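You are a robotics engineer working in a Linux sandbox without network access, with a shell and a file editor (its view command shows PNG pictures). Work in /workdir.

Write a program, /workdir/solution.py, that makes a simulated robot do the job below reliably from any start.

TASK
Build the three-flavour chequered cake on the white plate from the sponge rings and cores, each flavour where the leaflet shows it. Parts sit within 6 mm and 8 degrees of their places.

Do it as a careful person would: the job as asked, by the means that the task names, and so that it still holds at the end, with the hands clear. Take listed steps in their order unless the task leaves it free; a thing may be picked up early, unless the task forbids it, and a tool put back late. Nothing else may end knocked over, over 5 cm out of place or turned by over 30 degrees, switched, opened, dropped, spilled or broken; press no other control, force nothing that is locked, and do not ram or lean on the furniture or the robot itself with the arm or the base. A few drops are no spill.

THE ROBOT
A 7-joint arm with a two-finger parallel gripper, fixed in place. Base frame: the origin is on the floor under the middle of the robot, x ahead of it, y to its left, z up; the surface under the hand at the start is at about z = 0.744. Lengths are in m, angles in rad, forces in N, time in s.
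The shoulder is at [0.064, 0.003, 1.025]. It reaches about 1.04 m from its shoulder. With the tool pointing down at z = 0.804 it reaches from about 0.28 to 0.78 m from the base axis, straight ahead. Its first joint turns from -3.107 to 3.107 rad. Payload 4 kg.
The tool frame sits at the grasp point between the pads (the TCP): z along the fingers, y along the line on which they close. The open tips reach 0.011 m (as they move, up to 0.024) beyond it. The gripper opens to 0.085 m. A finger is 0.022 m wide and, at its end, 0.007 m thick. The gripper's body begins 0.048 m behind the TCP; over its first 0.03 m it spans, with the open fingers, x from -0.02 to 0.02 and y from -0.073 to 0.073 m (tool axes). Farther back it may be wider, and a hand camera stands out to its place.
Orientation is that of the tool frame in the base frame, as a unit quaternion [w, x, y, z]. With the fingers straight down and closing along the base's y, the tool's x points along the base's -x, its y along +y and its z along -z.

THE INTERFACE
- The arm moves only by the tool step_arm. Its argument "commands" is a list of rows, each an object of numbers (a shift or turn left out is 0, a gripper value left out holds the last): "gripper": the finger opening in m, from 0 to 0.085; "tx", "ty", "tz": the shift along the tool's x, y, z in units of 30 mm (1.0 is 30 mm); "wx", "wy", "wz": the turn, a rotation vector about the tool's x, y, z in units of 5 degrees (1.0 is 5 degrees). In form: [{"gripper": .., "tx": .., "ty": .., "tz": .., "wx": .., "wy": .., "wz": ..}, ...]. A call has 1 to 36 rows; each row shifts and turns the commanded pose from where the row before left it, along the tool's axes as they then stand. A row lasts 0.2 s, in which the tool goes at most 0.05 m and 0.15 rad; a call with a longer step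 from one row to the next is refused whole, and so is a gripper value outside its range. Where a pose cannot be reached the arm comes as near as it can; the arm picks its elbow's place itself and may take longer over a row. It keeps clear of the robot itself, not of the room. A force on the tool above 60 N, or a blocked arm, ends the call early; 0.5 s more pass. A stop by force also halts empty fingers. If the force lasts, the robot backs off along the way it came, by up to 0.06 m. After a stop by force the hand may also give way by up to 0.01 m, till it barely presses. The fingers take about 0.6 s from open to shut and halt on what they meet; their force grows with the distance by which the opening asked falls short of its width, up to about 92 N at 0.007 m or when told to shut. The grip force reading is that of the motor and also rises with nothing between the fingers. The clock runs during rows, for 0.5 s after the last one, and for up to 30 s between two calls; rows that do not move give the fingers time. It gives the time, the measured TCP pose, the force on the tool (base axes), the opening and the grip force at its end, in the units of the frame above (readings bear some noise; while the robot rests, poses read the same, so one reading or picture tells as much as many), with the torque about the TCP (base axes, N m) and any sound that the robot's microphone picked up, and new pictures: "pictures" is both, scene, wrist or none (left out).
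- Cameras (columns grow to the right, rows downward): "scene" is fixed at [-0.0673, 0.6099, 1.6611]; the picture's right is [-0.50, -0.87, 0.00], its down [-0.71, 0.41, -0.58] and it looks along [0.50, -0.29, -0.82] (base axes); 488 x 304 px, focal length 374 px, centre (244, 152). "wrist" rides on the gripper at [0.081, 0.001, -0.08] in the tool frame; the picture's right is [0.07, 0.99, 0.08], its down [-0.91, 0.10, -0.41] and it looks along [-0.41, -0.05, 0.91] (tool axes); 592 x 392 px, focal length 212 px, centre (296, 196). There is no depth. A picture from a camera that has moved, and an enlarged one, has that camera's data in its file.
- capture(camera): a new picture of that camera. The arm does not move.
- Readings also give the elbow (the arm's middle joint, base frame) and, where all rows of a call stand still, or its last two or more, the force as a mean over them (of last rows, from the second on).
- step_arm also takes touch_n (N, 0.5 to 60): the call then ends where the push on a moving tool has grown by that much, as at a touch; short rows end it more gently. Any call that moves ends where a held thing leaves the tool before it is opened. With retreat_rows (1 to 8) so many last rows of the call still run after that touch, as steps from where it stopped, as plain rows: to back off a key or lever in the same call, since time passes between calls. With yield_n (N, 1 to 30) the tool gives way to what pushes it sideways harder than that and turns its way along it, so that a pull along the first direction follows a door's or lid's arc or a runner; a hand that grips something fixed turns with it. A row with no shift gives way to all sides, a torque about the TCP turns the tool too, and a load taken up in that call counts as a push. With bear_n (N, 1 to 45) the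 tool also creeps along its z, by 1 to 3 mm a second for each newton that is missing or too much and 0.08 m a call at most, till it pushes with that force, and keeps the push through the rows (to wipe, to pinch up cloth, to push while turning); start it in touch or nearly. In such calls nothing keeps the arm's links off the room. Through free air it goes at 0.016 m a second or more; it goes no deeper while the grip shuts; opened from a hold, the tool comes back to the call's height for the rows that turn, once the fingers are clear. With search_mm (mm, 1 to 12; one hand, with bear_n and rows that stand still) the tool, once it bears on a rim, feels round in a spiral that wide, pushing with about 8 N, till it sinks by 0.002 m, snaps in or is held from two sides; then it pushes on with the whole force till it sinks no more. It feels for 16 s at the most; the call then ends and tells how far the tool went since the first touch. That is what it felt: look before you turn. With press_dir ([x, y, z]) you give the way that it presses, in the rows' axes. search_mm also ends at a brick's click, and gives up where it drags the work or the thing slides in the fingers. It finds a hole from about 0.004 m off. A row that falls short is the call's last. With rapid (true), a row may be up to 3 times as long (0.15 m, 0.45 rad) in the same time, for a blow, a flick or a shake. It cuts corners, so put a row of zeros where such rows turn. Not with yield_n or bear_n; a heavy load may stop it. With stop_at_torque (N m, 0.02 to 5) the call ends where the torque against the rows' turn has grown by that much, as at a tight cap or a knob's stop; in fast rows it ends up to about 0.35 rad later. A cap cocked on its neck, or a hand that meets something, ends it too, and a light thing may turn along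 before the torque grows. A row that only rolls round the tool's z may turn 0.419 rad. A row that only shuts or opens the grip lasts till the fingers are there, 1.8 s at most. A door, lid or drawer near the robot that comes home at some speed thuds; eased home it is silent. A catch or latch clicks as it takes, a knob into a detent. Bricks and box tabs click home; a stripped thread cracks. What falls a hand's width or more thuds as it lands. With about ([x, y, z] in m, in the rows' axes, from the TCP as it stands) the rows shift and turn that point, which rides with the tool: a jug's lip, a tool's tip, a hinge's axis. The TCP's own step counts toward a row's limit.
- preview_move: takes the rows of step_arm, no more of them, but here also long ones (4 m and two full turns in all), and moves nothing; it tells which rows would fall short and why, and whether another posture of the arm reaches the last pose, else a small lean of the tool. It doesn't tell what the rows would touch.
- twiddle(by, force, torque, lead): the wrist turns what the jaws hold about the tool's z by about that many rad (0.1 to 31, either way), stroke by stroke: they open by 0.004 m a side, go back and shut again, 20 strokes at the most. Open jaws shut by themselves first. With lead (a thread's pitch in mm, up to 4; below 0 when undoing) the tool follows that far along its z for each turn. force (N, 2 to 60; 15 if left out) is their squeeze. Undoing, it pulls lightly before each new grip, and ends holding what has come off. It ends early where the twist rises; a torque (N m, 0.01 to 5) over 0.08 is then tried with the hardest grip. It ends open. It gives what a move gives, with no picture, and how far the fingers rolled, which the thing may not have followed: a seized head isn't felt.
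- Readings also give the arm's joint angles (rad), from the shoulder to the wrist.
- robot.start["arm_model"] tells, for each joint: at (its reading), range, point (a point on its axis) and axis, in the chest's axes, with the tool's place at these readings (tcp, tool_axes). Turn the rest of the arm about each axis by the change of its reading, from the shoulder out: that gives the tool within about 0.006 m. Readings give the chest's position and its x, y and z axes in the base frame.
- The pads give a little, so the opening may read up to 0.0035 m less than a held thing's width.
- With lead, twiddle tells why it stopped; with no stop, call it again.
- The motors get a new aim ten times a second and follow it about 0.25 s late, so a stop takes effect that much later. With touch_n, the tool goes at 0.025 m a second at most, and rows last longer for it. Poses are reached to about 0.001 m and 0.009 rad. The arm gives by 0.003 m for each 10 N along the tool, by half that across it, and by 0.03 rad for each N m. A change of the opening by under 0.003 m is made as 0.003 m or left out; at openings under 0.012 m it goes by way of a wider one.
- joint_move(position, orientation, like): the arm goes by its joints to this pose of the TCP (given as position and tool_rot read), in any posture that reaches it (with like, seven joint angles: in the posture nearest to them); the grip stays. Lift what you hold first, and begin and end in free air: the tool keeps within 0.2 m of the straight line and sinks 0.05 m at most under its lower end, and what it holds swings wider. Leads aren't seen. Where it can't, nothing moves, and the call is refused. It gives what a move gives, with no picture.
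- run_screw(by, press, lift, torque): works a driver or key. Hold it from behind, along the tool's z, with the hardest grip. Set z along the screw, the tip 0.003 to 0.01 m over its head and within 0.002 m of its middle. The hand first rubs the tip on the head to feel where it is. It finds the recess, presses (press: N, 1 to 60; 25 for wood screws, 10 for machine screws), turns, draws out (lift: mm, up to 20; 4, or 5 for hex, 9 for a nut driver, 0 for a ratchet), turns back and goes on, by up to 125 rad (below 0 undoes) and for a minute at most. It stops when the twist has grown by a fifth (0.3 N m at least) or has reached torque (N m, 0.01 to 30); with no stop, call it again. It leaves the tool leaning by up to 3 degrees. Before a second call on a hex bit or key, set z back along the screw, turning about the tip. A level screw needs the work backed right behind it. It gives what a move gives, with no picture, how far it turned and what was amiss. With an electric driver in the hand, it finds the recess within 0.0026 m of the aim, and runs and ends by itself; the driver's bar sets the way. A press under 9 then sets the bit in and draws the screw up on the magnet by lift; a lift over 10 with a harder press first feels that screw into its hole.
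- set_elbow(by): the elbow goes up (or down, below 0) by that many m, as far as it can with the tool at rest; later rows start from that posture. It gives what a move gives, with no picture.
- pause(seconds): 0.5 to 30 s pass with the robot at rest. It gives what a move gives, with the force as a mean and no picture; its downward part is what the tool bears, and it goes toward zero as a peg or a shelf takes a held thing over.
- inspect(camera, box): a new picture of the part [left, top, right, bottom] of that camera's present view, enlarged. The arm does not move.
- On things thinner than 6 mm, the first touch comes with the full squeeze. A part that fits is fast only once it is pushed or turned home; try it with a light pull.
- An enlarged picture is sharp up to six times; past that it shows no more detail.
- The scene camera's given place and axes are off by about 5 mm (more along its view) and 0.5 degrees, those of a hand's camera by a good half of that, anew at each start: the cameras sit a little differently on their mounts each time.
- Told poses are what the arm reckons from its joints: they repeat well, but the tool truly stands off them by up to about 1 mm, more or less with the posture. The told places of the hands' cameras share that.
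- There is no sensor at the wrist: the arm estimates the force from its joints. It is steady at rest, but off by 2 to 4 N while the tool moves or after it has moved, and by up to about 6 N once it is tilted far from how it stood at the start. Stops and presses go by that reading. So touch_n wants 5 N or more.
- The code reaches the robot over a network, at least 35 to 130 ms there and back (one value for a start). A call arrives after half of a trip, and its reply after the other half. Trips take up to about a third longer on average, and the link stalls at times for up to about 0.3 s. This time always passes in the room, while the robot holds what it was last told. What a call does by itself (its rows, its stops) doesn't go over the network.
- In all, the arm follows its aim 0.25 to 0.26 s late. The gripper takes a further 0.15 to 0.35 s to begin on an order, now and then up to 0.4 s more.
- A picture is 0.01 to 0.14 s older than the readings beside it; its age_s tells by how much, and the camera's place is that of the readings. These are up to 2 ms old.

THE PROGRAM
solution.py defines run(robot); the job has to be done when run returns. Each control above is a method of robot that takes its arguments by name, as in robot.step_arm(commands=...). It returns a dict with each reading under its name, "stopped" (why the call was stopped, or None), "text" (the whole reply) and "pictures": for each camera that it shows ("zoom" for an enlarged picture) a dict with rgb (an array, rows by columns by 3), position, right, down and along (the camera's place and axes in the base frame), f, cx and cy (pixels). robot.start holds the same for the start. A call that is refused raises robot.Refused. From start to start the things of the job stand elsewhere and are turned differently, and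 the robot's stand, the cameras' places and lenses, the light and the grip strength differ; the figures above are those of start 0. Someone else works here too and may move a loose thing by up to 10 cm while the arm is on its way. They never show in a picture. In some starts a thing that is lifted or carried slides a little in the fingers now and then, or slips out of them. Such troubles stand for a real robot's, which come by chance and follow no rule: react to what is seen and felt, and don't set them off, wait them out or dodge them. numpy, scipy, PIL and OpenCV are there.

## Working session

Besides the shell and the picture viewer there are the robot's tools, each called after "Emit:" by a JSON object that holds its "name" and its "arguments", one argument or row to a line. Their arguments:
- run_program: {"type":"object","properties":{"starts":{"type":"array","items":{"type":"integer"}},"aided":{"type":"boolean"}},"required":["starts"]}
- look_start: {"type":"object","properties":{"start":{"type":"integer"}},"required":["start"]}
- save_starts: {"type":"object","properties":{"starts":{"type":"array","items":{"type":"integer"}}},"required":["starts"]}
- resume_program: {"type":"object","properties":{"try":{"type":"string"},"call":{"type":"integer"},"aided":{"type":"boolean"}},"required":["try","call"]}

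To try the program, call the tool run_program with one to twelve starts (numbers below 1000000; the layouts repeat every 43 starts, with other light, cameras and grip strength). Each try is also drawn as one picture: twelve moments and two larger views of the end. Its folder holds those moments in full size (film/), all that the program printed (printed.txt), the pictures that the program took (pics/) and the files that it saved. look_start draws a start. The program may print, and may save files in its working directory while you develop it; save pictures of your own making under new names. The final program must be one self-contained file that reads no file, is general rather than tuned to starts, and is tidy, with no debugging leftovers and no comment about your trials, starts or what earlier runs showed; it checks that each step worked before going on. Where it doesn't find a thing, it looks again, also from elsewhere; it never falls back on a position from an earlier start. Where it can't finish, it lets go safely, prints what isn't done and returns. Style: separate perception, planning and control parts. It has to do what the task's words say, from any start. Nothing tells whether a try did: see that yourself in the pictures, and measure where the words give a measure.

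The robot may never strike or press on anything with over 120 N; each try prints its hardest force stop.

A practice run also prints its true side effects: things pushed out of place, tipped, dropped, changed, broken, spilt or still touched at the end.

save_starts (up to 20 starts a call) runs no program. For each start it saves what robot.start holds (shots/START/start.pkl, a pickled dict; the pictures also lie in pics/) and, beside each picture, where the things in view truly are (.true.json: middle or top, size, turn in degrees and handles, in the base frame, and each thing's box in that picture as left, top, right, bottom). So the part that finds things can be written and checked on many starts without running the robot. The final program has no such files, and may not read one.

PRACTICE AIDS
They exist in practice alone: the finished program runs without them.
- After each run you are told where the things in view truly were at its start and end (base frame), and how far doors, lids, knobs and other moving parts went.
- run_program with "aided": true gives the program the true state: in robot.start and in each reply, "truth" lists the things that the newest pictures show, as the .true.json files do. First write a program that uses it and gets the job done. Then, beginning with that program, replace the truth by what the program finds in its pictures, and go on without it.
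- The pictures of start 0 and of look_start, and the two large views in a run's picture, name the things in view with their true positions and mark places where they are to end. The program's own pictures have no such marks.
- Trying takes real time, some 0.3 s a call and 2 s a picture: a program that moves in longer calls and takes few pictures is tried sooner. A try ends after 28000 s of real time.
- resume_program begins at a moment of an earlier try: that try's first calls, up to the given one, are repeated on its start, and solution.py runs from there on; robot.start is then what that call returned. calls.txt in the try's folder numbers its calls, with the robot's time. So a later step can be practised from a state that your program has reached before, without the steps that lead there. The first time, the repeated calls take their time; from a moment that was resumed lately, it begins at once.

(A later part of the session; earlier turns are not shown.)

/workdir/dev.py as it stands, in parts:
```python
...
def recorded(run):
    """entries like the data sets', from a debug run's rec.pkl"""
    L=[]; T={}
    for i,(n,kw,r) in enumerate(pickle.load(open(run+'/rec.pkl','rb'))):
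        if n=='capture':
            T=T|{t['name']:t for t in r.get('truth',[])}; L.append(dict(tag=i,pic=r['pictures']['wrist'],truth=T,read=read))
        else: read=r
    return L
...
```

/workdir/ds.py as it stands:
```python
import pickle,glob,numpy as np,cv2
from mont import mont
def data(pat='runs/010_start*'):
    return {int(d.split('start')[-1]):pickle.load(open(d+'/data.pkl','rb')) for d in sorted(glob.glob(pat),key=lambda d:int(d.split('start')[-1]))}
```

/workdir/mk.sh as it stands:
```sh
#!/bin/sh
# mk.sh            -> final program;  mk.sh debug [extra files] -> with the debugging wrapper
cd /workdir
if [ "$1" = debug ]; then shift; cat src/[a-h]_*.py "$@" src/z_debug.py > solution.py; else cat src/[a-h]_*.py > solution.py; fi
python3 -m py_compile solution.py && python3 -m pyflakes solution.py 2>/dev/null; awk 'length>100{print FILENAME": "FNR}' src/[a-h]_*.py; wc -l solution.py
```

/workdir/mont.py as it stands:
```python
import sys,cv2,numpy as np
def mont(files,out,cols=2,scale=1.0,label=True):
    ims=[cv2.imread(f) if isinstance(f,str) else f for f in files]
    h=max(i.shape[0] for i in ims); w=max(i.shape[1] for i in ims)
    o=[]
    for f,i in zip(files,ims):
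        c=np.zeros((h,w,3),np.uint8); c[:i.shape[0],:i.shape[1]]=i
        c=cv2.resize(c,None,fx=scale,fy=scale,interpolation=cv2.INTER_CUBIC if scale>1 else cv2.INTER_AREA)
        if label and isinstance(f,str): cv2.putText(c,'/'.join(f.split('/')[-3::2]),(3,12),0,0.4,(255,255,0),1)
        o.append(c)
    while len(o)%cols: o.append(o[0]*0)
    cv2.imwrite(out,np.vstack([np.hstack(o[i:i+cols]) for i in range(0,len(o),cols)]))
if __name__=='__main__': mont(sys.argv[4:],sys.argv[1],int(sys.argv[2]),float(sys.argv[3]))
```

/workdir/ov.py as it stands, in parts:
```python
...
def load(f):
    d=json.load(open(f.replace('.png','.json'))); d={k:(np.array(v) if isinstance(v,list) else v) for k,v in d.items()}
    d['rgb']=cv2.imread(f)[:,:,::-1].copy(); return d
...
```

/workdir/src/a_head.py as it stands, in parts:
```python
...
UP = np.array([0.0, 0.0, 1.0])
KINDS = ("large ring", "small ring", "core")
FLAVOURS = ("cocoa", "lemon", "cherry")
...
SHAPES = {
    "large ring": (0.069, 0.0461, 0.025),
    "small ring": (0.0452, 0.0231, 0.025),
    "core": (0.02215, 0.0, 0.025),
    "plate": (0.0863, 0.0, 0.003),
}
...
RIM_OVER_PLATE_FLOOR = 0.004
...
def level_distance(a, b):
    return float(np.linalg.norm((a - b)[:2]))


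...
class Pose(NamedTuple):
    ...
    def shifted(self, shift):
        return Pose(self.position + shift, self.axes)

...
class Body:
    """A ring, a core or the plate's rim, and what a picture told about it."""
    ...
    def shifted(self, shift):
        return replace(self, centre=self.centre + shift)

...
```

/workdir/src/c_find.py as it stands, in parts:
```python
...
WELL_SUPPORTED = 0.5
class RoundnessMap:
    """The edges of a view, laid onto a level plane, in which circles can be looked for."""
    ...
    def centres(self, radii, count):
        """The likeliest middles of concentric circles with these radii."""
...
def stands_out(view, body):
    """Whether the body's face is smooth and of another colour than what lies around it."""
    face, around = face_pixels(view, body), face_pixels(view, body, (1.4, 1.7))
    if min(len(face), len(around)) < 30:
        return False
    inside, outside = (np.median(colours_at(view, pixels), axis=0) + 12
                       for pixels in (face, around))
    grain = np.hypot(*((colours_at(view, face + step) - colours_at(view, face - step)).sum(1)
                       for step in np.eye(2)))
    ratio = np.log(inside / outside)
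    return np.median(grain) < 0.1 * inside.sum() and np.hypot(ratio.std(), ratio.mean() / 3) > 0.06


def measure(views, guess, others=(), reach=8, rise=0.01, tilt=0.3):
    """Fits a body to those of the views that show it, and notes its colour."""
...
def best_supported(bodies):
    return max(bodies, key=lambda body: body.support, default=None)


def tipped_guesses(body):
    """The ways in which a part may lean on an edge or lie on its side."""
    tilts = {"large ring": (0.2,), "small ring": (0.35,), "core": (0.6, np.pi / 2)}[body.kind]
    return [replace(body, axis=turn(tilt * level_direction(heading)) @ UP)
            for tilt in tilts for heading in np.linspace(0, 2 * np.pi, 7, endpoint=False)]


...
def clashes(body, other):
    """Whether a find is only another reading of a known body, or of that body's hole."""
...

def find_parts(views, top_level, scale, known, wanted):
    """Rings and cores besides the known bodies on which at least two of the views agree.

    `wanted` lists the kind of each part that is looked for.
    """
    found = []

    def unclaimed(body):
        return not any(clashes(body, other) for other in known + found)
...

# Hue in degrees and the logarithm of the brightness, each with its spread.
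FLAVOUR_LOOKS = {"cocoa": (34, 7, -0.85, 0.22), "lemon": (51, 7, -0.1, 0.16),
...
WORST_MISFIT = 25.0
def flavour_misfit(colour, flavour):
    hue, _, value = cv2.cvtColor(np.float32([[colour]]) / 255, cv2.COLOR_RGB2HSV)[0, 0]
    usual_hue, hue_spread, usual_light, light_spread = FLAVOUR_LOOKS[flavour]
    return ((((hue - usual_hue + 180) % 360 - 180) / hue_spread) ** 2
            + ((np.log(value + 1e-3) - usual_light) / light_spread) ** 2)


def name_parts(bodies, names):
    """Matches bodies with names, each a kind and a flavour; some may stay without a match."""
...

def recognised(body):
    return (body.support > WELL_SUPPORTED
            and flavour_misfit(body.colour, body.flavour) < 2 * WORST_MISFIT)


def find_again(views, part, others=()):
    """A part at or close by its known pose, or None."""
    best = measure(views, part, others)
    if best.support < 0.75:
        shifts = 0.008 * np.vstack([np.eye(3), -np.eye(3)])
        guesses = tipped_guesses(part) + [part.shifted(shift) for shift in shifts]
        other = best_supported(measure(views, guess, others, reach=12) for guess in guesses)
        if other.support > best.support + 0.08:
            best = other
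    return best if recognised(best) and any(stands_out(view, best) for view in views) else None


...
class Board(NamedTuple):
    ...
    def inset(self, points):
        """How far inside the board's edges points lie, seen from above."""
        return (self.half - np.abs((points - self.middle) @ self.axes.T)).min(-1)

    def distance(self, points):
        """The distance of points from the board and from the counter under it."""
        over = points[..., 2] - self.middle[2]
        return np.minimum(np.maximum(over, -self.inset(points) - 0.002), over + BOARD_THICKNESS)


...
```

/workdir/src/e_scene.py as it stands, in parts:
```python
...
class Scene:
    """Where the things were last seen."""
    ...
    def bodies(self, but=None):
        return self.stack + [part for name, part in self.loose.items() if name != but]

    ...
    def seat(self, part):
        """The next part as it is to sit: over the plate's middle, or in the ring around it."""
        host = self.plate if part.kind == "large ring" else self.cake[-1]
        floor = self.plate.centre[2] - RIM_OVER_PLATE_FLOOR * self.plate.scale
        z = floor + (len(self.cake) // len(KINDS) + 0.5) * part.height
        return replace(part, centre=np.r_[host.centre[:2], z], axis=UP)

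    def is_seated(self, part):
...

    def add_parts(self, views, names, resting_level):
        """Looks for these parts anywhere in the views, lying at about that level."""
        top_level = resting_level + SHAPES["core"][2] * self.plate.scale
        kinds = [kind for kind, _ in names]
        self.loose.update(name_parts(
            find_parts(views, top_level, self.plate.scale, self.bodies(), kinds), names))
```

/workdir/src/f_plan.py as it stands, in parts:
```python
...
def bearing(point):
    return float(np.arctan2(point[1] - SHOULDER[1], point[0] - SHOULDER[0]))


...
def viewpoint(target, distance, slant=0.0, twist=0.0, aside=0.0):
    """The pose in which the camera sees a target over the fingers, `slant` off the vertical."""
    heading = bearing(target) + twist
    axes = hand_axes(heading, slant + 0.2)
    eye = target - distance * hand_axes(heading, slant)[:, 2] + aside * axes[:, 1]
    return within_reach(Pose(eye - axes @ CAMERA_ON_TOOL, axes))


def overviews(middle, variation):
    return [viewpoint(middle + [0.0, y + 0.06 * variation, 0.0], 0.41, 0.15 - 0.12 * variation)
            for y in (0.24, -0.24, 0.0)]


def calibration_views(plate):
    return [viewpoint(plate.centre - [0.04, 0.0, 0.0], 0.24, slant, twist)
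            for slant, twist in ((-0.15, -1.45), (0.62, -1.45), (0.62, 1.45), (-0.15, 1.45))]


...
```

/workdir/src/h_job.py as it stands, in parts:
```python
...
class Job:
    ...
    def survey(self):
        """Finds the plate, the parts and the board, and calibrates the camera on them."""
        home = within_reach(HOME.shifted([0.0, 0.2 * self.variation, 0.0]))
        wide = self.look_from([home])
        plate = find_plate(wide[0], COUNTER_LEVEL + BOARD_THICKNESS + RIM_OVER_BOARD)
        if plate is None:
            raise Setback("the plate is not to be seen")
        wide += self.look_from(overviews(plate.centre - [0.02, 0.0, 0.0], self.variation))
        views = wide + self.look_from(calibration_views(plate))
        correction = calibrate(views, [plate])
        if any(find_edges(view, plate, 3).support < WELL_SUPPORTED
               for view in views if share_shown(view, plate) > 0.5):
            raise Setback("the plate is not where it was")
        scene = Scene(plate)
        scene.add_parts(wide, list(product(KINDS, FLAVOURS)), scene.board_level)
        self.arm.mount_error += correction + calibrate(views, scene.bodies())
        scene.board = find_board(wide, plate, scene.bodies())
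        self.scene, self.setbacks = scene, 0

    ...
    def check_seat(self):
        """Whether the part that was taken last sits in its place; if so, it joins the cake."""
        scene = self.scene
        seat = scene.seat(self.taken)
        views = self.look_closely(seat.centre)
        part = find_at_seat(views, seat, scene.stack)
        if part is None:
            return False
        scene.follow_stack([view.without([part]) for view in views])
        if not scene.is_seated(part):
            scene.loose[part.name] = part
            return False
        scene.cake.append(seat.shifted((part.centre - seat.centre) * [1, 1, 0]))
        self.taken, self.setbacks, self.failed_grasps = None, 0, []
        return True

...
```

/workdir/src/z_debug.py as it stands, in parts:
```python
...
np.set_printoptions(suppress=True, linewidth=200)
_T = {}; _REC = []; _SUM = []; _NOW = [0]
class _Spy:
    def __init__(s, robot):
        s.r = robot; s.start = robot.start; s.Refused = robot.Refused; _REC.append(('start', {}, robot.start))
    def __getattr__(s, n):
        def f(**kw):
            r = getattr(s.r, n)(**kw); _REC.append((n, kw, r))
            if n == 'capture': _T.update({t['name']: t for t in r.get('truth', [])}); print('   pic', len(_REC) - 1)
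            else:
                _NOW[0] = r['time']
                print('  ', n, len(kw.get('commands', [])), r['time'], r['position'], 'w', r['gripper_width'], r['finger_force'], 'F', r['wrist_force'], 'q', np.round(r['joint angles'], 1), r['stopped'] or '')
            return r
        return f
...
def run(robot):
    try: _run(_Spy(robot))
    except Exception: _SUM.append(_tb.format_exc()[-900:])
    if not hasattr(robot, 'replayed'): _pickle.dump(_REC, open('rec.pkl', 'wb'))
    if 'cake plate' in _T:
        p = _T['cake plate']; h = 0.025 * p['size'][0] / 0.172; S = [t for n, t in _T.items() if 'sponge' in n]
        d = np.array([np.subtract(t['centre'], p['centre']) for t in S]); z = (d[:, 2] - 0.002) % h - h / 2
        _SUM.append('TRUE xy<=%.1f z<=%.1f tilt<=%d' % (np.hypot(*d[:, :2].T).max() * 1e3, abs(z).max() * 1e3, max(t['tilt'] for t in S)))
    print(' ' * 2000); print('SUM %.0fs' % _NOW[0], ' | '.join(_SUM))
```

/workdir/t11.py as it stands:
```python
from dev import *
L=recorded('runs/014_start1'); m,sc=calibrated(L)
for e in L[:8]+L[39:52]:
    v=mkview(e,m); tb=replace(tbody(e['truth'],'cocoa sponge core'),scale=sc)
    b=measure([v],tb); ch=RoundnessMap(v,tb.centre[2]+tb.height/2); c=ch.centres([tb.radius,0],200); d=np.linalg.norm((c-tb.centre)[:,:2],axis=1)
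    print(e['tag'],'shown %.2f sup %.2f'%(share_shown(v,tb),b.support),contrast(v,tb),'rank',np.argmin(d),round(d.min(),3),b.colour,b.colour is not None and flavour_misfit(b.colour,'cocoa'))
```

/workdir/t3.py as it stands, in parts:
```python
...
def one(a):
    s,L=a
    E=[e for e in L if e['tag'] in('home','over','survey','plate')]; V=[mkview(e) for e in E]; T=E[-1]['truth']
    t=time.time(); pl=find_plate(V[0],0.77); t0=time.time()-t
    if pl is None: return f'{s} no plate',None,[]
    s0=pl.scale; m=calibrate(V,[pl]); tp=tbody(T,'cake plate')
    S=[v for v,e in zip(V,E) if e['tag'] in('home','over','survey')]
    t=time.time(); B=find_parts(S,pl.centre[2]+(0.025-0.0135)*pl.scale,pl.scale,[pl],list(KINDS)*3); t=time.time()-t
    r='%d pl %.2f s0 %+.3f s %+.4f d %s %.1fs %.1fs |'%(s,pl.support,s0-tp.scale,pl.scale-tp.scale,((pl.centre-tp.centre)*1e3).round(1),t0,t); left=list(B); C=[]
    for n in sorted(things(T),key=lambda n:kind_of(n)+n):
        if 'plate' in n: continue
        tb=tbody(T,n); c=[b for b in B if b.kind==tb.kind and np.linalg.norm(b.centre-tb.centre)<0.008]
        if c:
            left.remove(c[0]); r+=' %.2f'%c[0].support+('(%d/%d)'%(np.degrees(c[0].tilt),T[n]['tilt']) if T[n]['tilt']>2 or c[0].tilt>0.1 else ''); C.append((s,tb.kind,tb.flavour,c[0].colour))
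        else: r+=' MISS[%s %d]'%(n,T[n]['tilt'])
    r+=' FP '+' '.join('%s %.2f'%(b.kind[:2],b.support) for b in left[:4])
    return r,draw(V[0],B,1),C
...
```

```bash
cd /workdir && ls -la runs/014_start1 runs/012_start1; head -20 runs/014_start1/calls.txt; cat runs/014_start1/pics/004_wrist.json; ls runs/014_start1/pics | wc -l; df -h . | tail -1
```

```text
runs/012_start1:
total 48260
drwxr-xr-x  4 agent agent     4096 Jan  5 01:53 .
drwxr-xr-x 45 agent agent     4096 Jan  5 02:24 ..
-rw-r--r--  1 agent agent     3566 Jan  1  1970 calls.txt
-rw-r--r--  1 agent agent 47567129 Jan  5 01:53 data.pkl
drwxr-xr-x  2 agent agent     4096 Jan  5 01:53 film
-rw-r--r--  1 agent agent  1800949 Jan  1  1970 film.png
drwxr-xr-x  2 agent agent     4096 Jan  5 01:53 pics
-rw-r--r--  1 agent agent    15188 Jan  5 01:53 printed.txt
-rw-r--r--  1 agent agent     6553 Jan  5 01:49 solution.py

runs/014_start1:
total 1924
drwxr-xr-x  4 agent agent    4096 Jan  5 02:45 .
drwxr-xr-x 45 agent agent    4096 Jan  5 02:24 ..
-rw-r--r--  1 agent agent    4275 Jan  1  1970 calls.txt
drwxr-xr-x  2 agent agent    4096 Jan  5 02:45 film
-rw-r--r--  1 agent agent 1833784 Jan  1  1970 film.png
drwxr-xr-x  2 agent agent    4096 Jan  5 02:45 pics
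-rw-r--r--  1 agent agent   31030 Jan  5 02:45 printed.txt
-rw-r--r--  1 agent agent   73025 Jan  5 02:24 solution.py
1 7.8 s joint_move
2 9.4 s step_arm
3 9.5 s capture
4 12.6 s step_arm
5 12.7 s capture
6 16.0 s step_arm
7 16.1 s capture
8 18.5 s step_arm
9 18.6 s capture
10 22.6 s step_arm
11 22.7 s capture
12 25.1 s step_arm
13 25.3 s capture
14 33.2 s step_arm
15 34.4 s step_arm
16 34.5 s capture
17 36.9 s step_arm
18 37.0 s capture
19 71.5 s step_arm
20 71.6 s capture
{"position": [0.5678, 0.0522, 1.2485], "right": [0.0584, -0.9973, 0.045], "down": [-0.9906, -0.0523, 0.1264], "along": [-0.1238, -0.0519, -0.9909], "f": 211.2, "cx": 296.0, "cy": 196.0, "age_s": 0.023}164
/dev/vda        252G  2.9G   79G   4% /
```

```bash
cd /workdir && export OMP_NUM_THREADS=1 OPENBLAS_NUM_THREADS=1 && python3 - <<'EOF'
s=open('src/z_debug.py').read()
s=s.replace("_REC.append(('start', {}, robot.start))","_REC.append(('start', {}, _small(robot.start)))").replace("_REC.append((n, kw, r))","_REC.append((n, kw, _small(r)))")
s=s.replace("class _Spy:","""def _small(r):
    return dict(r, pictures={k: dict(p, rgb=cv2.imencode('.jpg', p['rgb'][..., ::-1], [cv2.IMWRITE_JPEG_QUALITY, 98, cv2.IMWRITE_JPEG_SAMPLING_FACTOR, cv2.IMWRITE_JPEG_SAMPLING_FACTOR_444])[1]) for k, p in (r.get('pictures') or {}).items()})
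class _Spy:""")
s=s.replace("print('SUM %.0fs' % _NOW[0],","print('SUM %.0fs cpu %.0f real %.0f' % (_NOW[0], _time.process_time(), _time.time() - _T0),").replace("_NOW = [0]","_NOW = [0]; _T0 = _time.time()")
open('src/z_debug.py','w').write(s)
s=open('dev.py').read()
s=s.replace("        if n=='capture':\n","        if n=='capture':\n            p=r['pictures']['wrist']; p['rgb']=cv2.imdecode(p['rgb'],1)[...,::-1].copy()\n")
open('dev.py','w').write(s)
EOF
cat > conv14.py <<'EOF'
from dev import *
import json
st=pickle.load(open('shots/1/start.pkl','rb')); T=data('runs/010_start1')[1][5]['truth']
def cam(j): return np.array(j['position']),np.array([j['right'],j['down'],j['along']]).T
p0,C0=cam(st['pictures']['wrist']); R0=Rotation.from_quat(np.roll(st['tool_rot'],-1)).as_matrix()
R=[]
for f in sorted(glob.glob('runs/014_start1/pics/*wrist.png'))[1:]:
    j=json.load(open(f[:-3]+'json')); p,C=cam(j); M=C@C0.T
    R.append(('step_arm',{},dict(position=p+M@(st['position']-p0),tool_rot=np.roll(Rotation.from_matrix(M@R0).as_quat(),1),gripper_width=0.085)))
    R.append(('capture',{},dict(truth=list(T.values()),pictures=dict(wrist=dict(j,rgb=np.fromfile(f,'u1'))))))
pickle.dump(R,open('runs/014_start1/rec.pkl','wb'))
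EOF
python3 conv14.py; ls runs/014_start1/pics/*wrist.png | sed 's/.*\///;s/_.*//' | tr '\n' ' '; python3 t11.py
```

```text
000 004 006 009 011 014 016 020 022 025 031 033 035 042 044 051 054 056 058 061 067 069 076 079 081 083 086 091 094 101 103 105 107 110 115 118 124 127 129 131 133 139 141 148 150 152 155 157 161 163 165 169 171 173 176 178 181 183 185 191 193 195 198 200 203 205 207 211 213 215 219 221 223 229 231 233 237 239 241 243 246 1 shown 1.00 sup 0.73 [ 0.032  0.04  -0.077] rank 12 0.001 [121.21875   79.40039   26.961914] 0.25077617
3 shown 0.61 sup 0.92 [ 0.047  0.04  -0.024] rank 20 0.01 [101.02344  65.78125  20.49414] 0.11264068
5 shown 0.41 sup 0.96 [ 0.032  0.06  -0.117] rank 81 0.001 [117.63281  77.05615  25.55957] 0.13120854
7 shown 1.00 sup 0.81 [ 0.038  0.043 -0.083] rank 10 0.001 [117.32959   76.94043   25.927734] 0.12438148
9 shown 1.00 sup 0.94 [ 0.038  0.056 -0.112] rank 4 0.003 [109.79785   71.1543    22.793945] 0.010553033
11 shown 1.00 sup 0.94 [ 0.047  0.044 -0.27 ] rank 3 0.002 [82.52588  52.835938 15.077148] 1.5667055
13 shown 1.00 sup 0.95 [ 0.041  0.063 -0.196] rank 2 0.001 [103.796875  66.86182   20.899902] 0.055405293
15 shown 1.00 sup 0.84 [ 0.044  0.044 -0.132] rank 6 0.001 [96.18359  61.98828  18.887695] 0.3153566
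79 shown 0.06 sup 0.00 None rank 2 0.156 None False
81 shown 0.14 sup 0.00 None rank 61 0.047 None False
83 shown 1.00 sup 0.22 [ 0.167  0.025 -0.001] rank 5 0.018 [80.086426 67.45166  17.521484] 5.8552623
85 shown 1.00 sup 0.93 [ 0.034  0.048 -0.101] rank 2 0.001 [113.97266   73.61328   23.929688] 0.06179413
87 shown 0.13 sup 0.00 None rank 30 0.026 None False
89 shown 0.68 sup 0.85 None rank 17 0.01 [111.6582    73.2583    24.385742] 0.01773129
91 shown 0.70 sup 0.92 [ 0.03   0.063 -0.041] rank 8 0.001 [127.       82.74756  27.97461] 0.5094144
93 shown 1.00 sup 0.62 [ 0.035  0.04  -0.085] rank 10 0.001 [112.10596  72.75195  23.27539] 0.026059434
95 shown 0.17 sup 0.00 None rank 129 0.015 None False
97 shown 0.91 sup 0.87 [ 0.039  0.056 -0.046] rank 6 0.001 [109.65869   70.66504   23.042969] 0.022348762
99 shown 1.00 sup 0.76 [ 0.037  0.04  -0.082] rank 11 0.001 [118.84863  77.1543   25.59961] 0.17665008
101 shown 0.86 sup 0.85 [ 0.045  0.046 -0.014] rank 8 0.002 [110.359375  72.40234   23.5     ] 0.0055021467
103 shown 0.67 sup 0.92 [ 0.031  0.054 -0.053] rank 10 0.001 [102.26367   65.94678   20.941406] 0.09032469
```

```bash
cd /workdir && export OMP_NUM_THREADS=1 OPENBLAS_NUM_THREADS=1 && grep -h 'find_at_seat' runs/014_start1/printed.txt; python3 - <<'EOF'
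s=open('src/c_find.py').read()
s=s.replace("""    return np.median(grain) < 0.1 * inside.sum() and np.hypot(ratio.std(), ratio.mean() / 3) > 0.06
""","""    contrast = np.hypot(ratio.std(), ratio.mean() / 3)
    return np.median(grain) < 0.1 * inside.sum() and contrast > 0.02
""")
a=s.index("def find_parts"); b=s.index("# Hue in degrees")
new='''def find_parts(views, names, top_level, scale, known, is_possible):
    """Looks for the named parts besides the known bodies, at places that `is_possible` allows.

    A find has to show in at least two of the views. Gives the parts found, by their names.
    """
    found = []

    def is_open(body):
        return is_possible(body.centre) and not any(clashes(body, other) for other in known + found)

    def claim(bodies, least):
        for body in sorted(bodies, key=lambda b: -b.support - 0.2 * bool(b.hole)):
            if (body.support > least and is_open(body)
                    and -0.04 < body.centre[2] - top_level < 0.025
                    and sum(stands_out(view, body) for view in views) > 1):
                found.append(body)
        return name_parts(found, names)

    sightings = []
    for view in views:
        chart = RoundnessMap(view, top_level)
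        for kind in sorted({kind for kind, _ in names}):
            radius, hole, height = np.array(SHAPES[kind]) * scale
            guesses = [Body(kind, centre - UP * height / 2, scale)
                       for centre in chart.centres([radius, hole], 10 if hole else 50)]
            sightings += [(view, guess, measure([view], guess)) for guess in guesses
                          if is_open(guess) and stands_out(view, guess)]
    flat = [measure(views, body, known) for *_, body in sightings if body.support > 0.4]
    named = claim(flat, 0.7)

    missing = [name for name in names if name not in named]
    tipped = [best_supported(measure([view], lean) for lean in tipped_guesses(guess))
              for view, guess, body in sightings
              if body.support > 0.25 and is_open(guess) and could_be(body, missing)]
    tipped = sorted(filter(is_open, tipped), key=lambda body: -body.support)[:5 * len(missing)]
    tipped = [measure(views, lean, known) for body in tipped
              if body.support > WELL_SUPPORTED for lean in [body] + tipped_guesses(body)]
    return claim(flat + tipped, 0.55)


'''
s=s[:a]+s[b:]
s=s.replace("def recognised(body):",'''def could_be(body, names):
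    return any(body.kind == kind and flavour_misfit(body.colour, flavour) < 2 * WORST_MISFIT
               for kind, flavour in names)


def recognised(body):''').replace('''    return (body.support > WELL_SUPPORTED
            and flavour_misfit(body.colour, body.flavour) < 2 * WORST_MISFIT)
''','''    return body.support > WELL_SUPPORTED and could_be(body, [body.name])
''').replace("def find_again(",new+"def find_again(")
open('src/c_find.py','w').write(s)

s=open('src/e_scene.py').read()
a=s.index("    def add_parts")
s=s[:a]+'''    def add_parts(self, views, names, resting_level):
        """Looks for these parts on and round the board, lying at about that level."""
        def is_possible(point):
            return (level_distance(point, self.plate.centre) < 0.65
                    and (self.board is None or self.board.inset(point) > -0.25)
                    and (self.sheet is None or self.sheet.distance(point) > 0.012))

        scale = self.plate.scale
        top_level = resting_level + SHAPES["core"][2] * scale
        self.loose.update(find_parts(views, names, top_level, scale, self.bodies(), is_possible))


'''
s=s.replace('''        host = self.plate if part.kind == "large ring" else self.cake[-1]
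        floor = self.plate.centre[2] - RIM_OVER_PLATE_FLOOR * self.plate.scale
        z = floor + (len(self.cake) // len(KINDS) + 0.5) * part.height
        return replace(part, centre=np.r_[host.centre[:2], z], axis=UP)
''','''        if part.kind != "large ring":
            return replace(part, centre=self.cake[-1].centre, axis=UP)
        if self.cake:
            z = self.cake[-len(KINDS)].centre[2] + part.height
        else:
            z = self.plate.centre[2] - RIM_OVER_PLATE_FLOOR * part.scale + part.height / 2
        return replace(part, centre=np.r_[self.plate.centre[:2], z], axis=UP)
''')
open('src/e_scene.py','w').write(s)

s=open('src/h_job.py').read()
s=s.replace("scene.cake.append(seat.shifted((part.centre - seat.centre) * [1, 1, 0]))","scene.cake.append(replace(part, axis=UP))")
s=s.replace("plate.centre - [0.02, 0.0, 0.0]","plate.centre - [0.05, 0.0, 0.0]")
open('src/h_job.py','w').write(s)

s=open('src/f_plan.py').read()
a=s.index("def overviews"); b=s.index("def calibration_views")
s=s[:a]+'''def overviews(middle, variation):
    targets = [middle + [-0.02, y + 0.06 * variation, 0.0] for y in (0.24, -0.24, 0.0)]
    return [viewpoint(target, 0.41 - 0.08 * abs(variation), 0.15 - 0.12 * variation,
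                      -0.8 * bearing(target)) for target in targets]


'''+s[b:]
open('src/f_plan.py','w').write(s)

s=open('t3.py').read()
s=s.replace("B=find_parts(S,pl.centre[2]+(0.025-0.0135)*pl.scale,pl.scale,[pl],list(KINDS)*3)","sc=Scene(pl); sc.add_parts(S,list(product(KINDS,FLAVOURS)),sc.board_level); B=list(sc.loose.values())").replace("b.kind==tb.kind","b.name==tb.name")
open('t3.py','w').write(s)
EOF
time python3 t3.py
```

```text
< find_at_seat 0.1s large cocoa sponge ring err [-0.3 -0.5 -0.4] sup 0.94 tilt 0/0 off seat [-0.5  0.  -1.1]
< find_at_seat 0.1s small cherry sponge ring err [ 0.1  0.  -0.3] sup 0.92 tilt 0/0 off seat [ 0.2  0.6 -1. ]
< find_at_seat 0.1s lemon sponge core err [ 0.3  0.1 -0.9] sup 0.87 tilt 2/0 off seat [ 0.9  0.1 -1.6]
< find_at_seat 0.2s large cherry sponge ring err [ 0.1 -0.2  0.6] sup 0.90 tilt 0/0 off seat [-0.3  0.1 -0.7]
< find_at_seat 0.1s small lemon sponge ring err [-0.2  0.1  0.1] sup 0.89 tilt 0/0 off seat [ 0.1  0.4 -1.3]
0 pl 0.99 s0 +0.017 s -0.0044 d [-0.4  0.2  4.7] 0.5s 18.7s | 0.93 0.94 MISS[lemon sponge core 0] 0.89 0.88 0.86 0.82 0.88 0.91 FP co 0.72
1 pl 0.99 s0 -0.003 s -0.0034 d [ 0.4 -0.1 -0.2] 0.5s 5.7s | 0.81 0.83 0.85 0.88 0.80 0.88 0.85 0.83 0.82 FP 
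3 pl 0.99 s0 -0.002 s -0.0022 d [-0.4  0.6  3. ] 0.5s 7.3s | 0.91(26/26) 0.88 0.85 0.89 0.79 0.91 0.90 0.67 0.91 FP 
5 pl 0.99 s0 -0.005 s -0.0009 d [-0.7  0.5  1.3] 0.5s 25.0s | 0.90 0.85(36/33) 0.75 0.84(10/10) 0.86 0.86 0.84 0.89(14/14) 0.85 FP 
7 pl 1.00 s0 +0.010 s -0.0054 d [-0.1  0.7  0.3] 0.5s 6.4s | 0.93(27/28) 0.92 0.75 0.91 0.83 0.89 0.90 0.85 0.86 FP 
11 pl 1.00 s0 +0.006 s -0.0025 d [ 1.  -0.6 -0.7] 0.5s 5.5s | 0.91 0.91 0.76 0.85 0.76 0.90 0.88 0.89(20/20) 0.89(21/22) FP 
12 pl 0.98 s0 +0.003 s -0.0011 d [-0.9 -0.1  1. ] 0.5s 6.4s | 0.91 0.82 0.87 0.86(11/12) 0.84 0.78 0.79 0.87(15/15) 0.77 FP 
14 pl 1.00 s0 +0.013 s +0.0014 d [ 0.5  0.2 -1.6] 0.5s 7.6s | 0.90 0.79 0.84 0.89 0.85 0.86 0.84 0.87(19/18) 0.83 FP 
16 pl 1.00 s0 +0.007 s -0.0041 d [-0.2 -1.2  5. ] 0.5s 22.4s | 0.91(44/44) 0.88 0.85 0.86 0.86 0.90 0.83 0.91 0.87 FP 
17 pl 0.99 s0 +0.040 s +0.0082 d [-0.4 -0.2 -1.5] 0.5s 10.5s | 0.82 0.72 0.82 0.83 0.65 0.81 0.79 0.77 0.67 FP 
22 pl 0.98 s0 -0.011 s +0.0015 d [ 1.3 -0.1 -5.4] 0.5s 7.3s | 0.85 0.91 0.87 0.95(14/14) 0.82 0.86 0.90 0.85 0.84 FP 
27 pl 1.00 s0 -0.007 s +0.0014 d [ 1.3  0.2 -2.4] 0.5s 23.6s | 0.93 0.93 0.68(78/39) 0.88 0.84 0.88 0.87 0.83 0.83 FP 
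2 pl 0.99 s0 -0.001 s -0.0013 d [0.1 0.3 0.6] 0.5s 12.4s | 0.88 0.84 0.79 0.89 0.86 MISS[large lemon sponge ring 0] 0.84 0.88 0.86 FP la 0.88
4 pl 1.00 s0 -0.013 s +0.0012 d [ 0.3 -0.4  1.5] 0.5s 13.9s | 0.82 0.74 0.81 0.81 0.70 0.79 0.75 0.83 0.78 FP 
6 pl 1.00 s0 +0.008 s +0.0002 d [ 0.4 -0.3  0.3] 0.4s 28.0s | 0.80 0.88(26/25) 0.87 0.92(11/12) 0.83 0.87 0.81 0.83 0.87 FP 
8 pl 0.99 s0 -0.012 s -0.0005 d [-0.2  0.1  2.3] 0.5s 12.6s | 0.89 0.86 0.87 0.92(13/13) 0.85 0.88 0.83 0.82 0.87 FP 
13 pl 0.99 s0 -0.004 s -0.0005 d [ 0.3 -1.1  1.5] 0.4s 12.5s | 0.93(26/27) 0.88 0.89 0.93(13/14) 0.74 0.88 0.77 0.77 0.79 FP 
15 pl 0.99 s0 -0.021 s +0.0050 d [ 0.1 -0.6  1.8] 0.4s 10.3s | 0.80(7/0) 0.82(8/0) 0.89(30/30) 0.80 0.80 0.81 0.77 0.71 0.74 FP 
23 pl 1.00 s0 +0.024 s +0.0023 d [0.2 0.7 1.2] 0.4s 12.0s | 0.91 0.90 0.94 0.89 0.86 0.88 0.80 0.89 0.92(22/23) FP 
46 pl 0.99 s0 -0.005 s +0.0029 d [0.2 0.4 0.7] 0.4s 10.0s | 0.88(34/35) 0.83 0.80 0.82 0.85 0.87 0.79 0.81 0.72 FP 
50 pl 1.00 s0 +0.012 s +0.0012 d [-0.3  0.8  1. ] 0.4s 32.7s | 0.97(35/36) 0.66 0.76 0.84 0.81 0.85 0.84 0.75 0.78 FP 
54 pl 0.99 s0 +0.017 s +0.0015 d [0.1 0.5 0.7] 0.5s 10.1s | 0.88 0.91 0.79 0.84 0.77 0.91 0.87 0.89(20/20) 0.91(21/22) FP 
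57 pl 1.00 s0 +0.016 s +0.0029 d [-0.4 -0.2  1. ] 0.4s 13.1s | 0.89 0.85 0.87 0.89 MISS[large cocoa sponge ring 0] 0.85 0.74 0.88(19/18) 0.79 FP la 0.90
70 pl 1.00 s0 -0.010 s +0.0003 d [-0.3 -0.4  0.9] 0.4s 32.6s | 0.92 0.89 0.86(46/45) 0.89 0.81 0.90 0.86 0.79 0.76 FP 
real	3m5.706s
user	5m56.276s
sys	0m2.280s
```

```bash
cd /workdir && ./mk.sh debug
```

```text
1636 solution.py
```

Emit:
{"name": "run_program", "arguments": {
  "starts": [1,27,14,11],
  "aided": true
}}

```text
start 1: the program ran to its end; ended at 357 s after 231 calls; force stops 0; side effects: none; picture: runs/015_start1/film.png
truly, at the start (base frame, m): cake plate middle [0.634, 0.063, 0.763], turned -109.0 degrees; large cocoa sponge ring middle [0.618, -0.162, 0.769], turned -33.0 degrees; small cherry sponge ring middle [0.476, 0.244, 0.769], turned -158.0 degrees; lemon sponge core middle [0.66, -0.33, 0.769], turned -140.0 degrees; large cherry sponge ring middle [0.672, 0.324, 0.769], turned 51.0 degrees; small lemon sponge ring middle [0.469, -0.203, 0.769], turned 67.0 degrees; cocoa sponge core middle [0.497, 0.086, 0.769], turned 42.0 degrees; large lemon sponge ring middle [0.519, 0.441, 0.769], turned 39.0 degrees; small cocoa sponge ring middle [0.475, -0.068, 0.769], turned 113.0 degrees; cherry sponge core middle [0.461, 0.138, 0.769], turned -77.0 degrees
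truly, at the end (base frame, m): cake plate middle [0.634, 0.063, 0.763], turned -109.0 degrees; large cocoa sponge ring middle [0.633, 0.062, 0.779], turned -11.0 degrees; large cherry sponge ring middle [0.634, 0.063, 0.805], turned 29.0 degrees; large lemon sponge ring middle [0.634, 0.063, 0.832], turned 2.0 degrees; small cocoa sponge ring middle [0.633, 0.063, 0.832], turned 138.0 degrees; cherry sponge core middle [0.634, 0.063, 0.832], turned -91.0 degrees; olive work board middle [0.582, 0.057, 0.747], turned -94.0 degrees
e
> back_off []
   step_arm 7 354.5 [0.5731, -0.0148, 0.9859] w 0.0851 0.1 F [0.4, 0.9, 0.4] q [-0.1  0.4 -0.1  1.6 -0.   0.9  0.2] 
   step_arm 10 357.1 [0.5196, 0.0506, 1.1497] w 0.0851 0.0 F [-0.2, 0.8, 1.9] q [ 0.1  0.1 -0.1  1.4  0.1  1.3 -0.2] 
> report []
< report 0.0s None
The cake is built.
                                                                                                                                                                                                                                                                                                                                                                                                                                                                                                                                                                                                                                                                                                                                                                                                                                                                                                                                                                                                                                                                                                                                                                                                                                                                                                                                                                                                                                                                                                                                                                                                                       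                                                                                                                                                                                                                                                                                                                                                                                                                                                         
SUM 357s cpu 17 real 310 !96 the cherry small ring is not where it was | !103 the cherry small ring is not where it was | The cake is built. co,ch,le,ch,le,co,le,co,ch | TRUE xy<=2.0 z<=0.6 tilt<=0

start 27: the program ran to its end; ended at 391 s after 243 calls; force stops 0; side effects: none; picture: runs/015_start27/film.png
truly, at the start (base frame, m): cake plate middle [0.66, 0.054, 0.763], turned -103.0 degrees; large cocoa sponge ring middle [0.572, 0.418, 0.768], turned -135.0 degrees; small cherry sponge ring middle [0.612, -0.292, 0.768], turned -52.0 degrees; lemon sponge core middle [0.796, -0.278, 0.76], turned 16.0 degrees; large cherry sponge ring middle [0.69, -0.147, 0.768], turned 99.0 degrees; small lemon sponge ring middle [0.5, -0.127, 0.768], turned -12.0 degrees; cocoa sponge core middle [0.49, 0.003, 0.768], turned 130.0 degrees; large lemon sponge ring middle [0.67, 0.268, 0.768], turned 96.0 degrees; small cocoa sponge ring middle [0.525, 0.275, 0.768], turned 122.0 degrees; cherry sponge core middle [0.553, -0.22, 0.768], turned -38.0 degrees
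truly, at the end (base frame, m): cake plate middle [0.66, 0.054, 0.763], turned -103.0 degrees; large cocoa sponge ring middle [0.66, 0.054, 0.776], turned -169.0 degrees; large cherry sponge ring middle [0.661, 0.054, 0.799], turned 118.0 degrees; large lemon sponge ring middle [0.662, 0.054, 0.823], turned 77.0 degrees; small cocoa sponge ring middle [0.663, 0.054, 0.823], turned 96.0 degrees; cherry sponge core middle [0.663, 0.054, 0.822], turned -14.0 degrees; olive work board middle [0.609, 0.064, 0.748], turned -87.0 degrees
k_off []
   step_arm 7 388.4 [0.5879, 0.1174, 0.9763] w 0.0851 0.2 F [-0.9, 0.1, -0.8] q [ 0.9  0.6  1.2  1.6 -0.7  1.1  0.4] 
   step_arm 10 391.0 [0.5199, 0.0493, 1.1501] w 0.0851 0.0 F [-1.3, -0.4, 1.2] q [ 1.2  0.3  1.5  1.5 -0.4  1.4  0.3] 
> report []
< report 0.0s None
The cake is built.
                                                                                                                                                                                                                                                                                                                                                                                                                                                                                                                                                                                                                                                                                                                                                                                                                                                                                                                                                                                                                                                                                                                                                                                                                                                                                                                                                                                                                                                                                                                                                                                                                            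                                                                                                                                                                                                                                                                                                                                                                                                                                                    
SUM 391s cpu 33 real 357 co t38 p55 | !168 the lemon core needs another grip | !283 the cocoa core does not sit in its place | The cake is built. co,ch,le,ch,le,co,le,co,ch | TRUE xy<=3.0 z<=0.8 tilt<=0

start 14: the program ran to its end; ended at 398 s after 243 calls; force stops 0; side effects: none; picture: runs/015_start14/film.png
truly, at the start (base frame, m): cake plate middle [0.685, 0.132, 0.77], turned -84.0 degrees; large lemon sponge ring middle [0.708, -0.082, 0.776], turned 165.0 degrees; small cherry sponge ring middle [0.517, 0.253, 0.776], turned -41.0 degrees; cocoa sponge core middle [0.542, -0.072, 0.776], turned -82.0 degrees; large cherry sponge ring middle [0.601, 0.492, 0.776], turned 142.0 degrees; small cocoa sponge ring middle [0.814, -0.225, 0.771], turned 99.0 degrees; lemon sponge core middle [0.552, 0.173, 0.776], turned 117.0 degrees; large cocoa sponge ring middle [0.706, 0.324, 0.776], turned -91.0 degrees; small lemon sponge ring middle [0.504, -0.165, 0.776], turned 71.0 degrees; cherry sponge core middle [0.709, -0.21, 0.776], turned 154.0 degrees; olive work board middle [0.651, 0.119, 0.754], turned -90.0 degrees
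truly, at the end (base frame, m): cake plate middle [0.685, 0.132, 0.77], turned -84.0 degrees; large lemon sponge ring middle [0.687, 0.132, 0.785], turned -176.0 degrees; large cherry sponge ring middle [0.687, 0.132, 0.81], turned 112.0 degrees; large cocoa sponge ring middle [0.684, 0.132, 0.835], turned -106.0 degrees; small lemon sponge ring middle [0.683, 0.131, 0.835], turned 103.0 degrees; cherry sponge core middle [0.684, 0.13, 0.835], turned -176.0 degrees; olive work board middle [0.651, 0.119, 0.754], turned -90.0 degrees
2] w 0.0851 0.0 F [1.6, 0.2, 1.7] q [ 0.4  0.5  0.1  1.4 -0.   1.  -0.1] 
   step_arm 10 397.7 [0.5197, 0.0492, 1.1504] w 0.0851 0.0 F [1.1, 0.0, 1.7] q [ 0.3  0.1  0.2  1.4  0.   1.3 -0.1] 
> report []
< report 0.0s None
The cake is built.
                                                                                                                                                                                                                                                                                                                                                                                                                                                                                                                                                                                                                                                                                                                                                                                                                                                                                                                                                                                                                                                                                                                                                                                                                                                                                                                                                                                                                                                                                                                                                                                                                                                                                 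                                                                                                                                                                                                                                                                                                                                                                                               
SUM 398s cpu 49 real 367 !150 the cocoa core is not in the fingers | sm t18 p35 | !327 the lemon small ring does not sit in its place | !343 the lemon small ring is not to be seen | The cake is built. le,ch,co,ch,co,le,co,le,ch | TRUE xy<=2.2 z<=0.4 tilt<=0

start 11: the program ran to its end; ended at 347 s after 232 calls; force stops 0; side effects: none; picture: runs/015_start11/film.png
truly, at the start (base frame, m): cake plate middle [0.708, -0.19, 0.766], turned -112.0 degrees; large cherry sponge ring middle [0.666, 0.197, 0.771], turned -57.0 degrees; small lemon sponge ring middle [0.484, -0.334, 0.77], turned -77.0 degrees; cocoa sponge core middle [0.548, -0.083, 0.771], turned -113.0 degrees; large lemon sponge ring middle [0.687, -0.361, 0.771], turned -79.0 degrees; small cocoa sponge ring middle [0.561, -0.538, 0.768], turned 93.0 degrees; cherry sponge core middle [0.529, -0.196, 0.771], turned 130.0 degrees; large cocoa sponge ring middle [0.783, 0.008, 0.771], turned 128.0 degrees; small cherry sponge ring middle [0.609, 0.021, 0.771], turned 86.0 degrees; lemon sponge core middle [0.682, -0.509, 0.771], turned 76.0 degrees; olive work board middle [0.675, -0.174, 0.75], turned -102.0 degrees
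truly, at the end (base frame, m): cake plate middle [0.708, -0.19, 0.766], turned -112.0 degrees; large cherry sponge ring middle [0.709, -0.191, 0.78], turned -90.0 degrees; large lemon sponge ring middle [0.709, -0.19, 0.806], turned -66.0 degrees; large cocoa sponge ring middle [0.708, -0.189, 0.832], turned 110.0 degrees; small cherry sponge ring middle [0.708, -0.189, 0.832], turned 68.0 degrees; lemon sponge core middle [0.709, -0.19, 0.832], turned 99.0 degrees
3, 0.9842] w 0.0852 0.0 F [0.0, -1.4, -3.1] q [-0.1  0.6  0.1  1.3 -0.   1.  -0.1] 
   step_arm 11 347.2 [0.5199, 0.0497, 1.1498] w 0.0852 0.2 F [2.0, -0.3, -0.7] q [ 0.1  0.1 -0.   1.4  0.   1.3 -0.1] 
> report []
< report 0.0s None
The cake is built.
                                                                                                                                                                                                                                                                                                                                                                                                                                                                                                                                                                                                                                                                                                                                                                                                                                                                                                                                                                                                                                                                                                                                                                                                                                                                                                                                                                                                                                                                                                                                                                                                                                                                                                                                         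                                                                                                                                                                                                                                                                                                                                       
SUM 347s cpu 18 real 306 sm t22 p0 | sm t20 p20 | !175 the cocoa small ring is not where it was | !182 the cocoa small ring is not where it was | sm t0 p15 | co t0 p20 | The cake is built. ch,le,co,le,co,ch,co,ch,le | TRUE xy<=2.2 z<=0.8 tilt<=0
```

```bash
cd /workdir; sb(){ grep -v '^> \(check_hold\|back_off\)' runs/$1/printed.txt | sed 's/ q \[[^]]*\]//; s/sponge //' | grep -B${2:-8} -A${3:-8} '^!!' | cut -c1-150; }; for s in 27 14; do echo == $s; sb 015_start$s 16 10; done
```

```text
== 27
   pic 77
< check_hold 0.0s lemon core err [  5.5  -0.6 -11.4] sup 0.88 tilt 0/10 in hand [-11.7  -1.   31.5]
< find_stack 0.0s [ 0.1 -0.5  0. ]
   step_arm 5 156.8 [0.6438, 0.056, 0.8491] w 0.0376 1.6 F [-2.2, -0.3, 1.4] 
   pic 79
< check_hold 0.1s lemon core err [ 6.7  2.8 -2.4] sup 0.85 tilt 31/9 in hand [-3.2 -2.6 26.1]
< find_stack 0.0s [0.1 0.2 0. ]
> set_down []
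   step_arm 17 161.0 [0.484, 0.382, 0.8352] w 0.0376 1.3 F [-1.3, -0.3, 1.5] 
   pic 81
< check_hold 0.0s lemon core err [ 2.7 -0.6 -8. ] sup 0.88 tilt 15/40 in hand [-8.1 -1.7 27.5]
> put []
   step_arm 3 162.3 [0.484, 0.3818, 0.8352] w 0.0376 1.1 F [-1.2, -0.2, 1.5] 
   step_arm 11 165.1 [0.4844, 0.3821, 0.7949] w 0.0376 2.0 F [-1.3, -0.8, 2.1] 
   step_arm 2 166.5 [0.4843, 0.3821, 0.7949] w 0.0467 0.0 F [-1.2, -0.7, 0.8] 
   step_arm 5 168.0 [0.4845, 0.3824, 0.8344] w 0.0467 0.1 F [-1.3, -0.6, 0.4] 
!! the lemon core needs another grip
Looking again: the lemon core needs another grip.
   step_arm 7 170.0 [0.4843, 0.3826, 0.8848] w 0.0467 0.1 F [-2.3, -1.1, 1.1] 
> fetch [('core', 'lemon')]
   step_arm 11 172.8 [0.3998, 0.3633, 0.8708] w 0.0851 0.1 F [0.3, -1.4, 0.1] 
   pic 88
   step_arm 7 174.9 [0.5146, 0.2834, 0.8702] w 0.0851 0.0 F [-0.4, -0.9, -1.7] 
   pic 90
< plan_grasp 0.2s lemon core err [1.1 0.5 0.1] sup 0.90 tilt 0/0 lean 0 twist -0 pitch 0
   step_arm 7 177.9 [0.4897, 0.3683, 0.8218] w 0.0513 0.1 F [1.1, -1.4, -0.3] 
   pic 92
--
   pic 162
< check_hold 0.0s cocoa core err [-1.8  0.2 -3.6] sup 0.85 tilt 0/0 in hand [-1.6  0.  29.1]
< find_stack 0.0s [-0.1 -0.2 -0. ]
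> put []
   step_arm 3 273.6 [0.6615, 0.0543, 0.8706] w 0.038 1.4 F [-0.4, -1.9, -0.4] 
   step_arm 10 276.2 [0.6617, 0.0546, 0.8341] w 0.038 1.6 F [-0.2, -1.3, 0.3] 
   step_arm 2 277.6 [0.662, 0.0547, 0.8342] w 0.0467 0.1 F [0.0, -1.4, 0.5] 
   step_arm 5 279.2 [0.6621, 0.0545, 0.8747] w 0.0467 0.1 F [-0.3, -1.3, 0.4] 
> check_seat []
   step_arm 7 281.1 [0.5853, 0.1178, 0.901] w 0.0851 0.1 F [-0.6, -1.4, 1.1] 
   pic 168
   step_arm 7 283.2 [0.598, -0.0222, 0.9006] w 0.0851 0.1 F [-1.9, -0.5, 0.0] 
   pic 170
< find_at_seat 0.1s cocoa core err [1.3 0.5 3.8] sup 0.68 tilt 12/0 off seat [2.9 1.5 4. ]
< find_stack 0.0s [1.1 0.3 0. ]
< check_seat 0.2s False
!! the cocoa core does not sit in its place
Looking again: the cocoa core does not sit in its place.
   step_arm 7 285.5 [0.5986, -0.0221, 0.9511] w 0.0851 0.1 F [-1.4, -0.2, 0.4] 
> press_home [('core', 'cocoa')]
   step_arm 8 287.7 [0.6609, 0.0546, 0.8787] w 0.0125 0.0 F [0.7, -0.2, -0.3] 
   step_arm 29 294.1 [0.6612, 0.0547, 0.8356] w 0.0125 0.1 F [0.1, -1.7, 0.1] 
   step_arm 5 295.7 [0.6616, 0.0547, 0.8787] w 0.0125 0.0 F [0.1, -1.1, -1.4] 
> check_seat []
   step_arm 7 297.6 [0.5734, 0.0978, 0.902] w 0.0851 0.0 F [1.0, -0.5, 1.0] 
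   pic 176
   step_arm 7 299.7 [0.6208, -0.0349, 0.9007] w 0.0851 0.1 F [1.1, -1.3, 0.5] 
== 14
< check_seat 0.2s True
> fetch [('core', 'cocoa')]
   step_arm 7 137.0 [0.4836, 0.0076, 0.8766] w 0.0851 0.1 F [0.4, -1.3, 0.6] 
   pic 66
   step_arm 7 139.0 [0.4632, -0.1309, 0.8767] w 0.0851 0.0 F [0.6, -0.8, 2.2] 
   pic 68
< plan_grasp 0.2s cocoa core err [ 0.   0.3 -1.5] sup 0.76 tilt 0/0 lean 0 twist 0 pitch 0
   step_arm 7 141.3 [0.5428, -0.0711, 0.8291] w 0.0552 0.1 F [1.0, -0.6, 0.1] 
   pic 70
> grasp []
   step_arm 3 142.6 [0.5418, -0.0725, 0.8292] w 0.0552 0.0 F [0.6, -1.6, 0.7] 
   step_arm 8 144.8 [0.5416, -0.0721, 0.8002] w 0.0552 0.1 F [1.6, 1.0, 0.5] 
   step_arm 2 146.6 [0.5419, -0.0721, 0.8006] w 0.0445 0.0 F [3.3, 1.0, 1.5] stopped in row 2: the held thing left the tool; the commanded pose is now
   pause 0 148.7 [0.542, -0.0721, 0.8007] w 0.0445 0.0 F [3.3, 1.1, 1.4] 
   step_arm 6 150.5 [0.5422, -0.0723, 0.8507] w 0.0445 0.1 F [1.6, 0.7, 1.8] 
   pic 76
!! the cocoa core is not in the fingers
Looking again: the cocoa core is not in the fingers.
   step_arm 7 152.7 [0.5422, -0.0722, 0.901] w 0.0445 0.1 F [0.7, 0.1, 0.5] 
> fetch [('core', 'cocoa')]
   step_arm 7 154.7 [0.4806, -0.1489, 0.8765] w 0.0851 0.0 F [1.3, 0.1, 0.9] 
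   pic 79
   step_arm 7 156.7 [0.4661, -0.0092, 0.8767] w 0.0851 0.0 F [0.6, -1.1, 0.7] 
   pic 81
< plan_grasp 0.2s cocoa core err [ 0.2 -0.5 -1.8] sup 0.75 tilt 0/0 lean 0 twist -70 pitch 0
   step_arm 17 161.0 [0.5423, -0.0723, 0.8292] w 0.0552 0.1 F [2.6, -0.6, 1.8] 
   pic 83
--
   step_arm 16 315.4 [0.6844, 0.1326, 0.9001] w 0.0248 0.0 F [1.7, 1.2, 2.0] 
   pic 195
< check_hold 0.0s small lemon ring err [0.8 0.3 0.1] sup 0.94 tilt 0/0 in hand [ 0.3  0.3 19. ]
< find_stack 0.0s [ 0.1  0.1 -0. ]
> put []
   step_arm 3 316.7 [0.6837, 0.1318, 0.9006] w 0.0248 0.0 F [1.7, 0.5, -0.2] 
   step_arm 11 319.4 [0.684, 0.1318, 0.8559] w 0.0248 0.1 F [2.4, 0.7, 2.4] 
   step_arm 2 321.3 [0.6841, 0.1317, 0.856] w 0.0115 0.0 F [2.4, 0.7, 2.9] 
   step_arm 5 322.9 [0.6845, 0.1317, 0.8965] w 0.0115 0.0 F [1.9, 1.4, -1.1] 
> check_seat []
   step_arm 7 324.9 [0.6317, 0.0487, 0.9382] w 0.0851 0.1 F [1.6, 0.1, 2.6] 
   pic 201
   step_arm 7 326.9 [0.6032, 0.1865, 0.9372] w 0.0851 0.1 F [1.0, 1.8, 2.0] 
   pic 203
< find_at_seat 0.1s None
< check_seat 0.2s False
!! the lemon small ring does not sit in its place
Looking again: the lemon small ring does not sit in its place.
   step_arm 7 329.1 [0.6033, 0.1866, 0.9874] w 0.0851 0.0 F [2.3, 0.8, 1.3] 
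> search [('small ring', 'lemon')]
> check_seat []
   step_arm 7 331.1 [0.5923, 0.163, 0.9371] w 0.0851 0.0 F [0.4, 0.8, 1.3] 
   pic 206
   step_arm 7 333.2 [0.6541, 0.0387, 0.9377] w 0.0851 0.0 F [0.9, 1.8, 0.6] 
   pic 208
< find_at_seat 0.1s None
< check_seat 0.2s False
--
   step_arm 14 336.8 [0.543, 0.3785, 1.0329] w 0.0851 0.0 F [1.7, 2.0, -0.1] 
   pic 210
   step_arm 15 340.5 [0.5422, -0.0901, 1.0324] w 0.0851 0.2 F [2.1, 0.1, 1.6] 
   pic 212
   step_arm 9 342.9 [0.5435, 0.144, 1.0321] w 0.0851 0.0 F [1.9, 0.3, 1.9] 
   pic 214
< find_stack 0.1s [-0.7 -0.2  0. ]
< look_over_board 1.5s cake plate err [0.7 0.1 1.2] sup 1.00 tilt 0/0
  large lemon ring err [-0.9  0.2 -0.2] sup 0.91 tilt 0/0
  small cherry ring err [-0.7 -0.6 -0.7] sup 0.76 tilt 0/0
  cocoa core err [0.4 0.3 1.5] sup 0.72 tilt 0/0
  large cherry ring err [-1.3  0.   0.4] sup 0.85 tilt 0/0
  small cocoa ring err [-0.9  0.1  0.9] sup 0.71 tilt 0/0
  lemon core err [-0.3 -0.6 -0. ] sup 0.90 tilt 0/0
  large cocoa ring err [ 0.1 -0.4  0.3] sup 0.83 tilt 0/0
  cherry core err [-0.1  0.6  0.3] sup 0.93 tilt 1/0
!! the lemon small ring is not to be seen
Looking again: the lemon small ring is not to be seen.
   step_arm 3 357.5 [0.5435, 0.1436, 1.0322] w 0.0851 0.1 F [1.8, 0.2, 1.9] 
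> search [('small ring', 'lemon')]
> check_seat []
   step_arm 8 359.6 [0.6188, 0.2039, 0.9366] w 0.0851 0.1 F [0.9, 0.2, -0.2] 
   pic 217
   step_arm 7 361.7 [0.6123, 0.0647, 0.9378] w 0.0851 0.0 F [0.2, 0.1, 1.4] 
   pic 219
< find_at_seat 0.1s small lemon ring err [0.5 0.5 0.3] sup 0.82 tilt 0/0 off seat [-0.6 -0.1 -0. ]
< find_stack 0.1s [ 0.2  0.1 -0. ]
```

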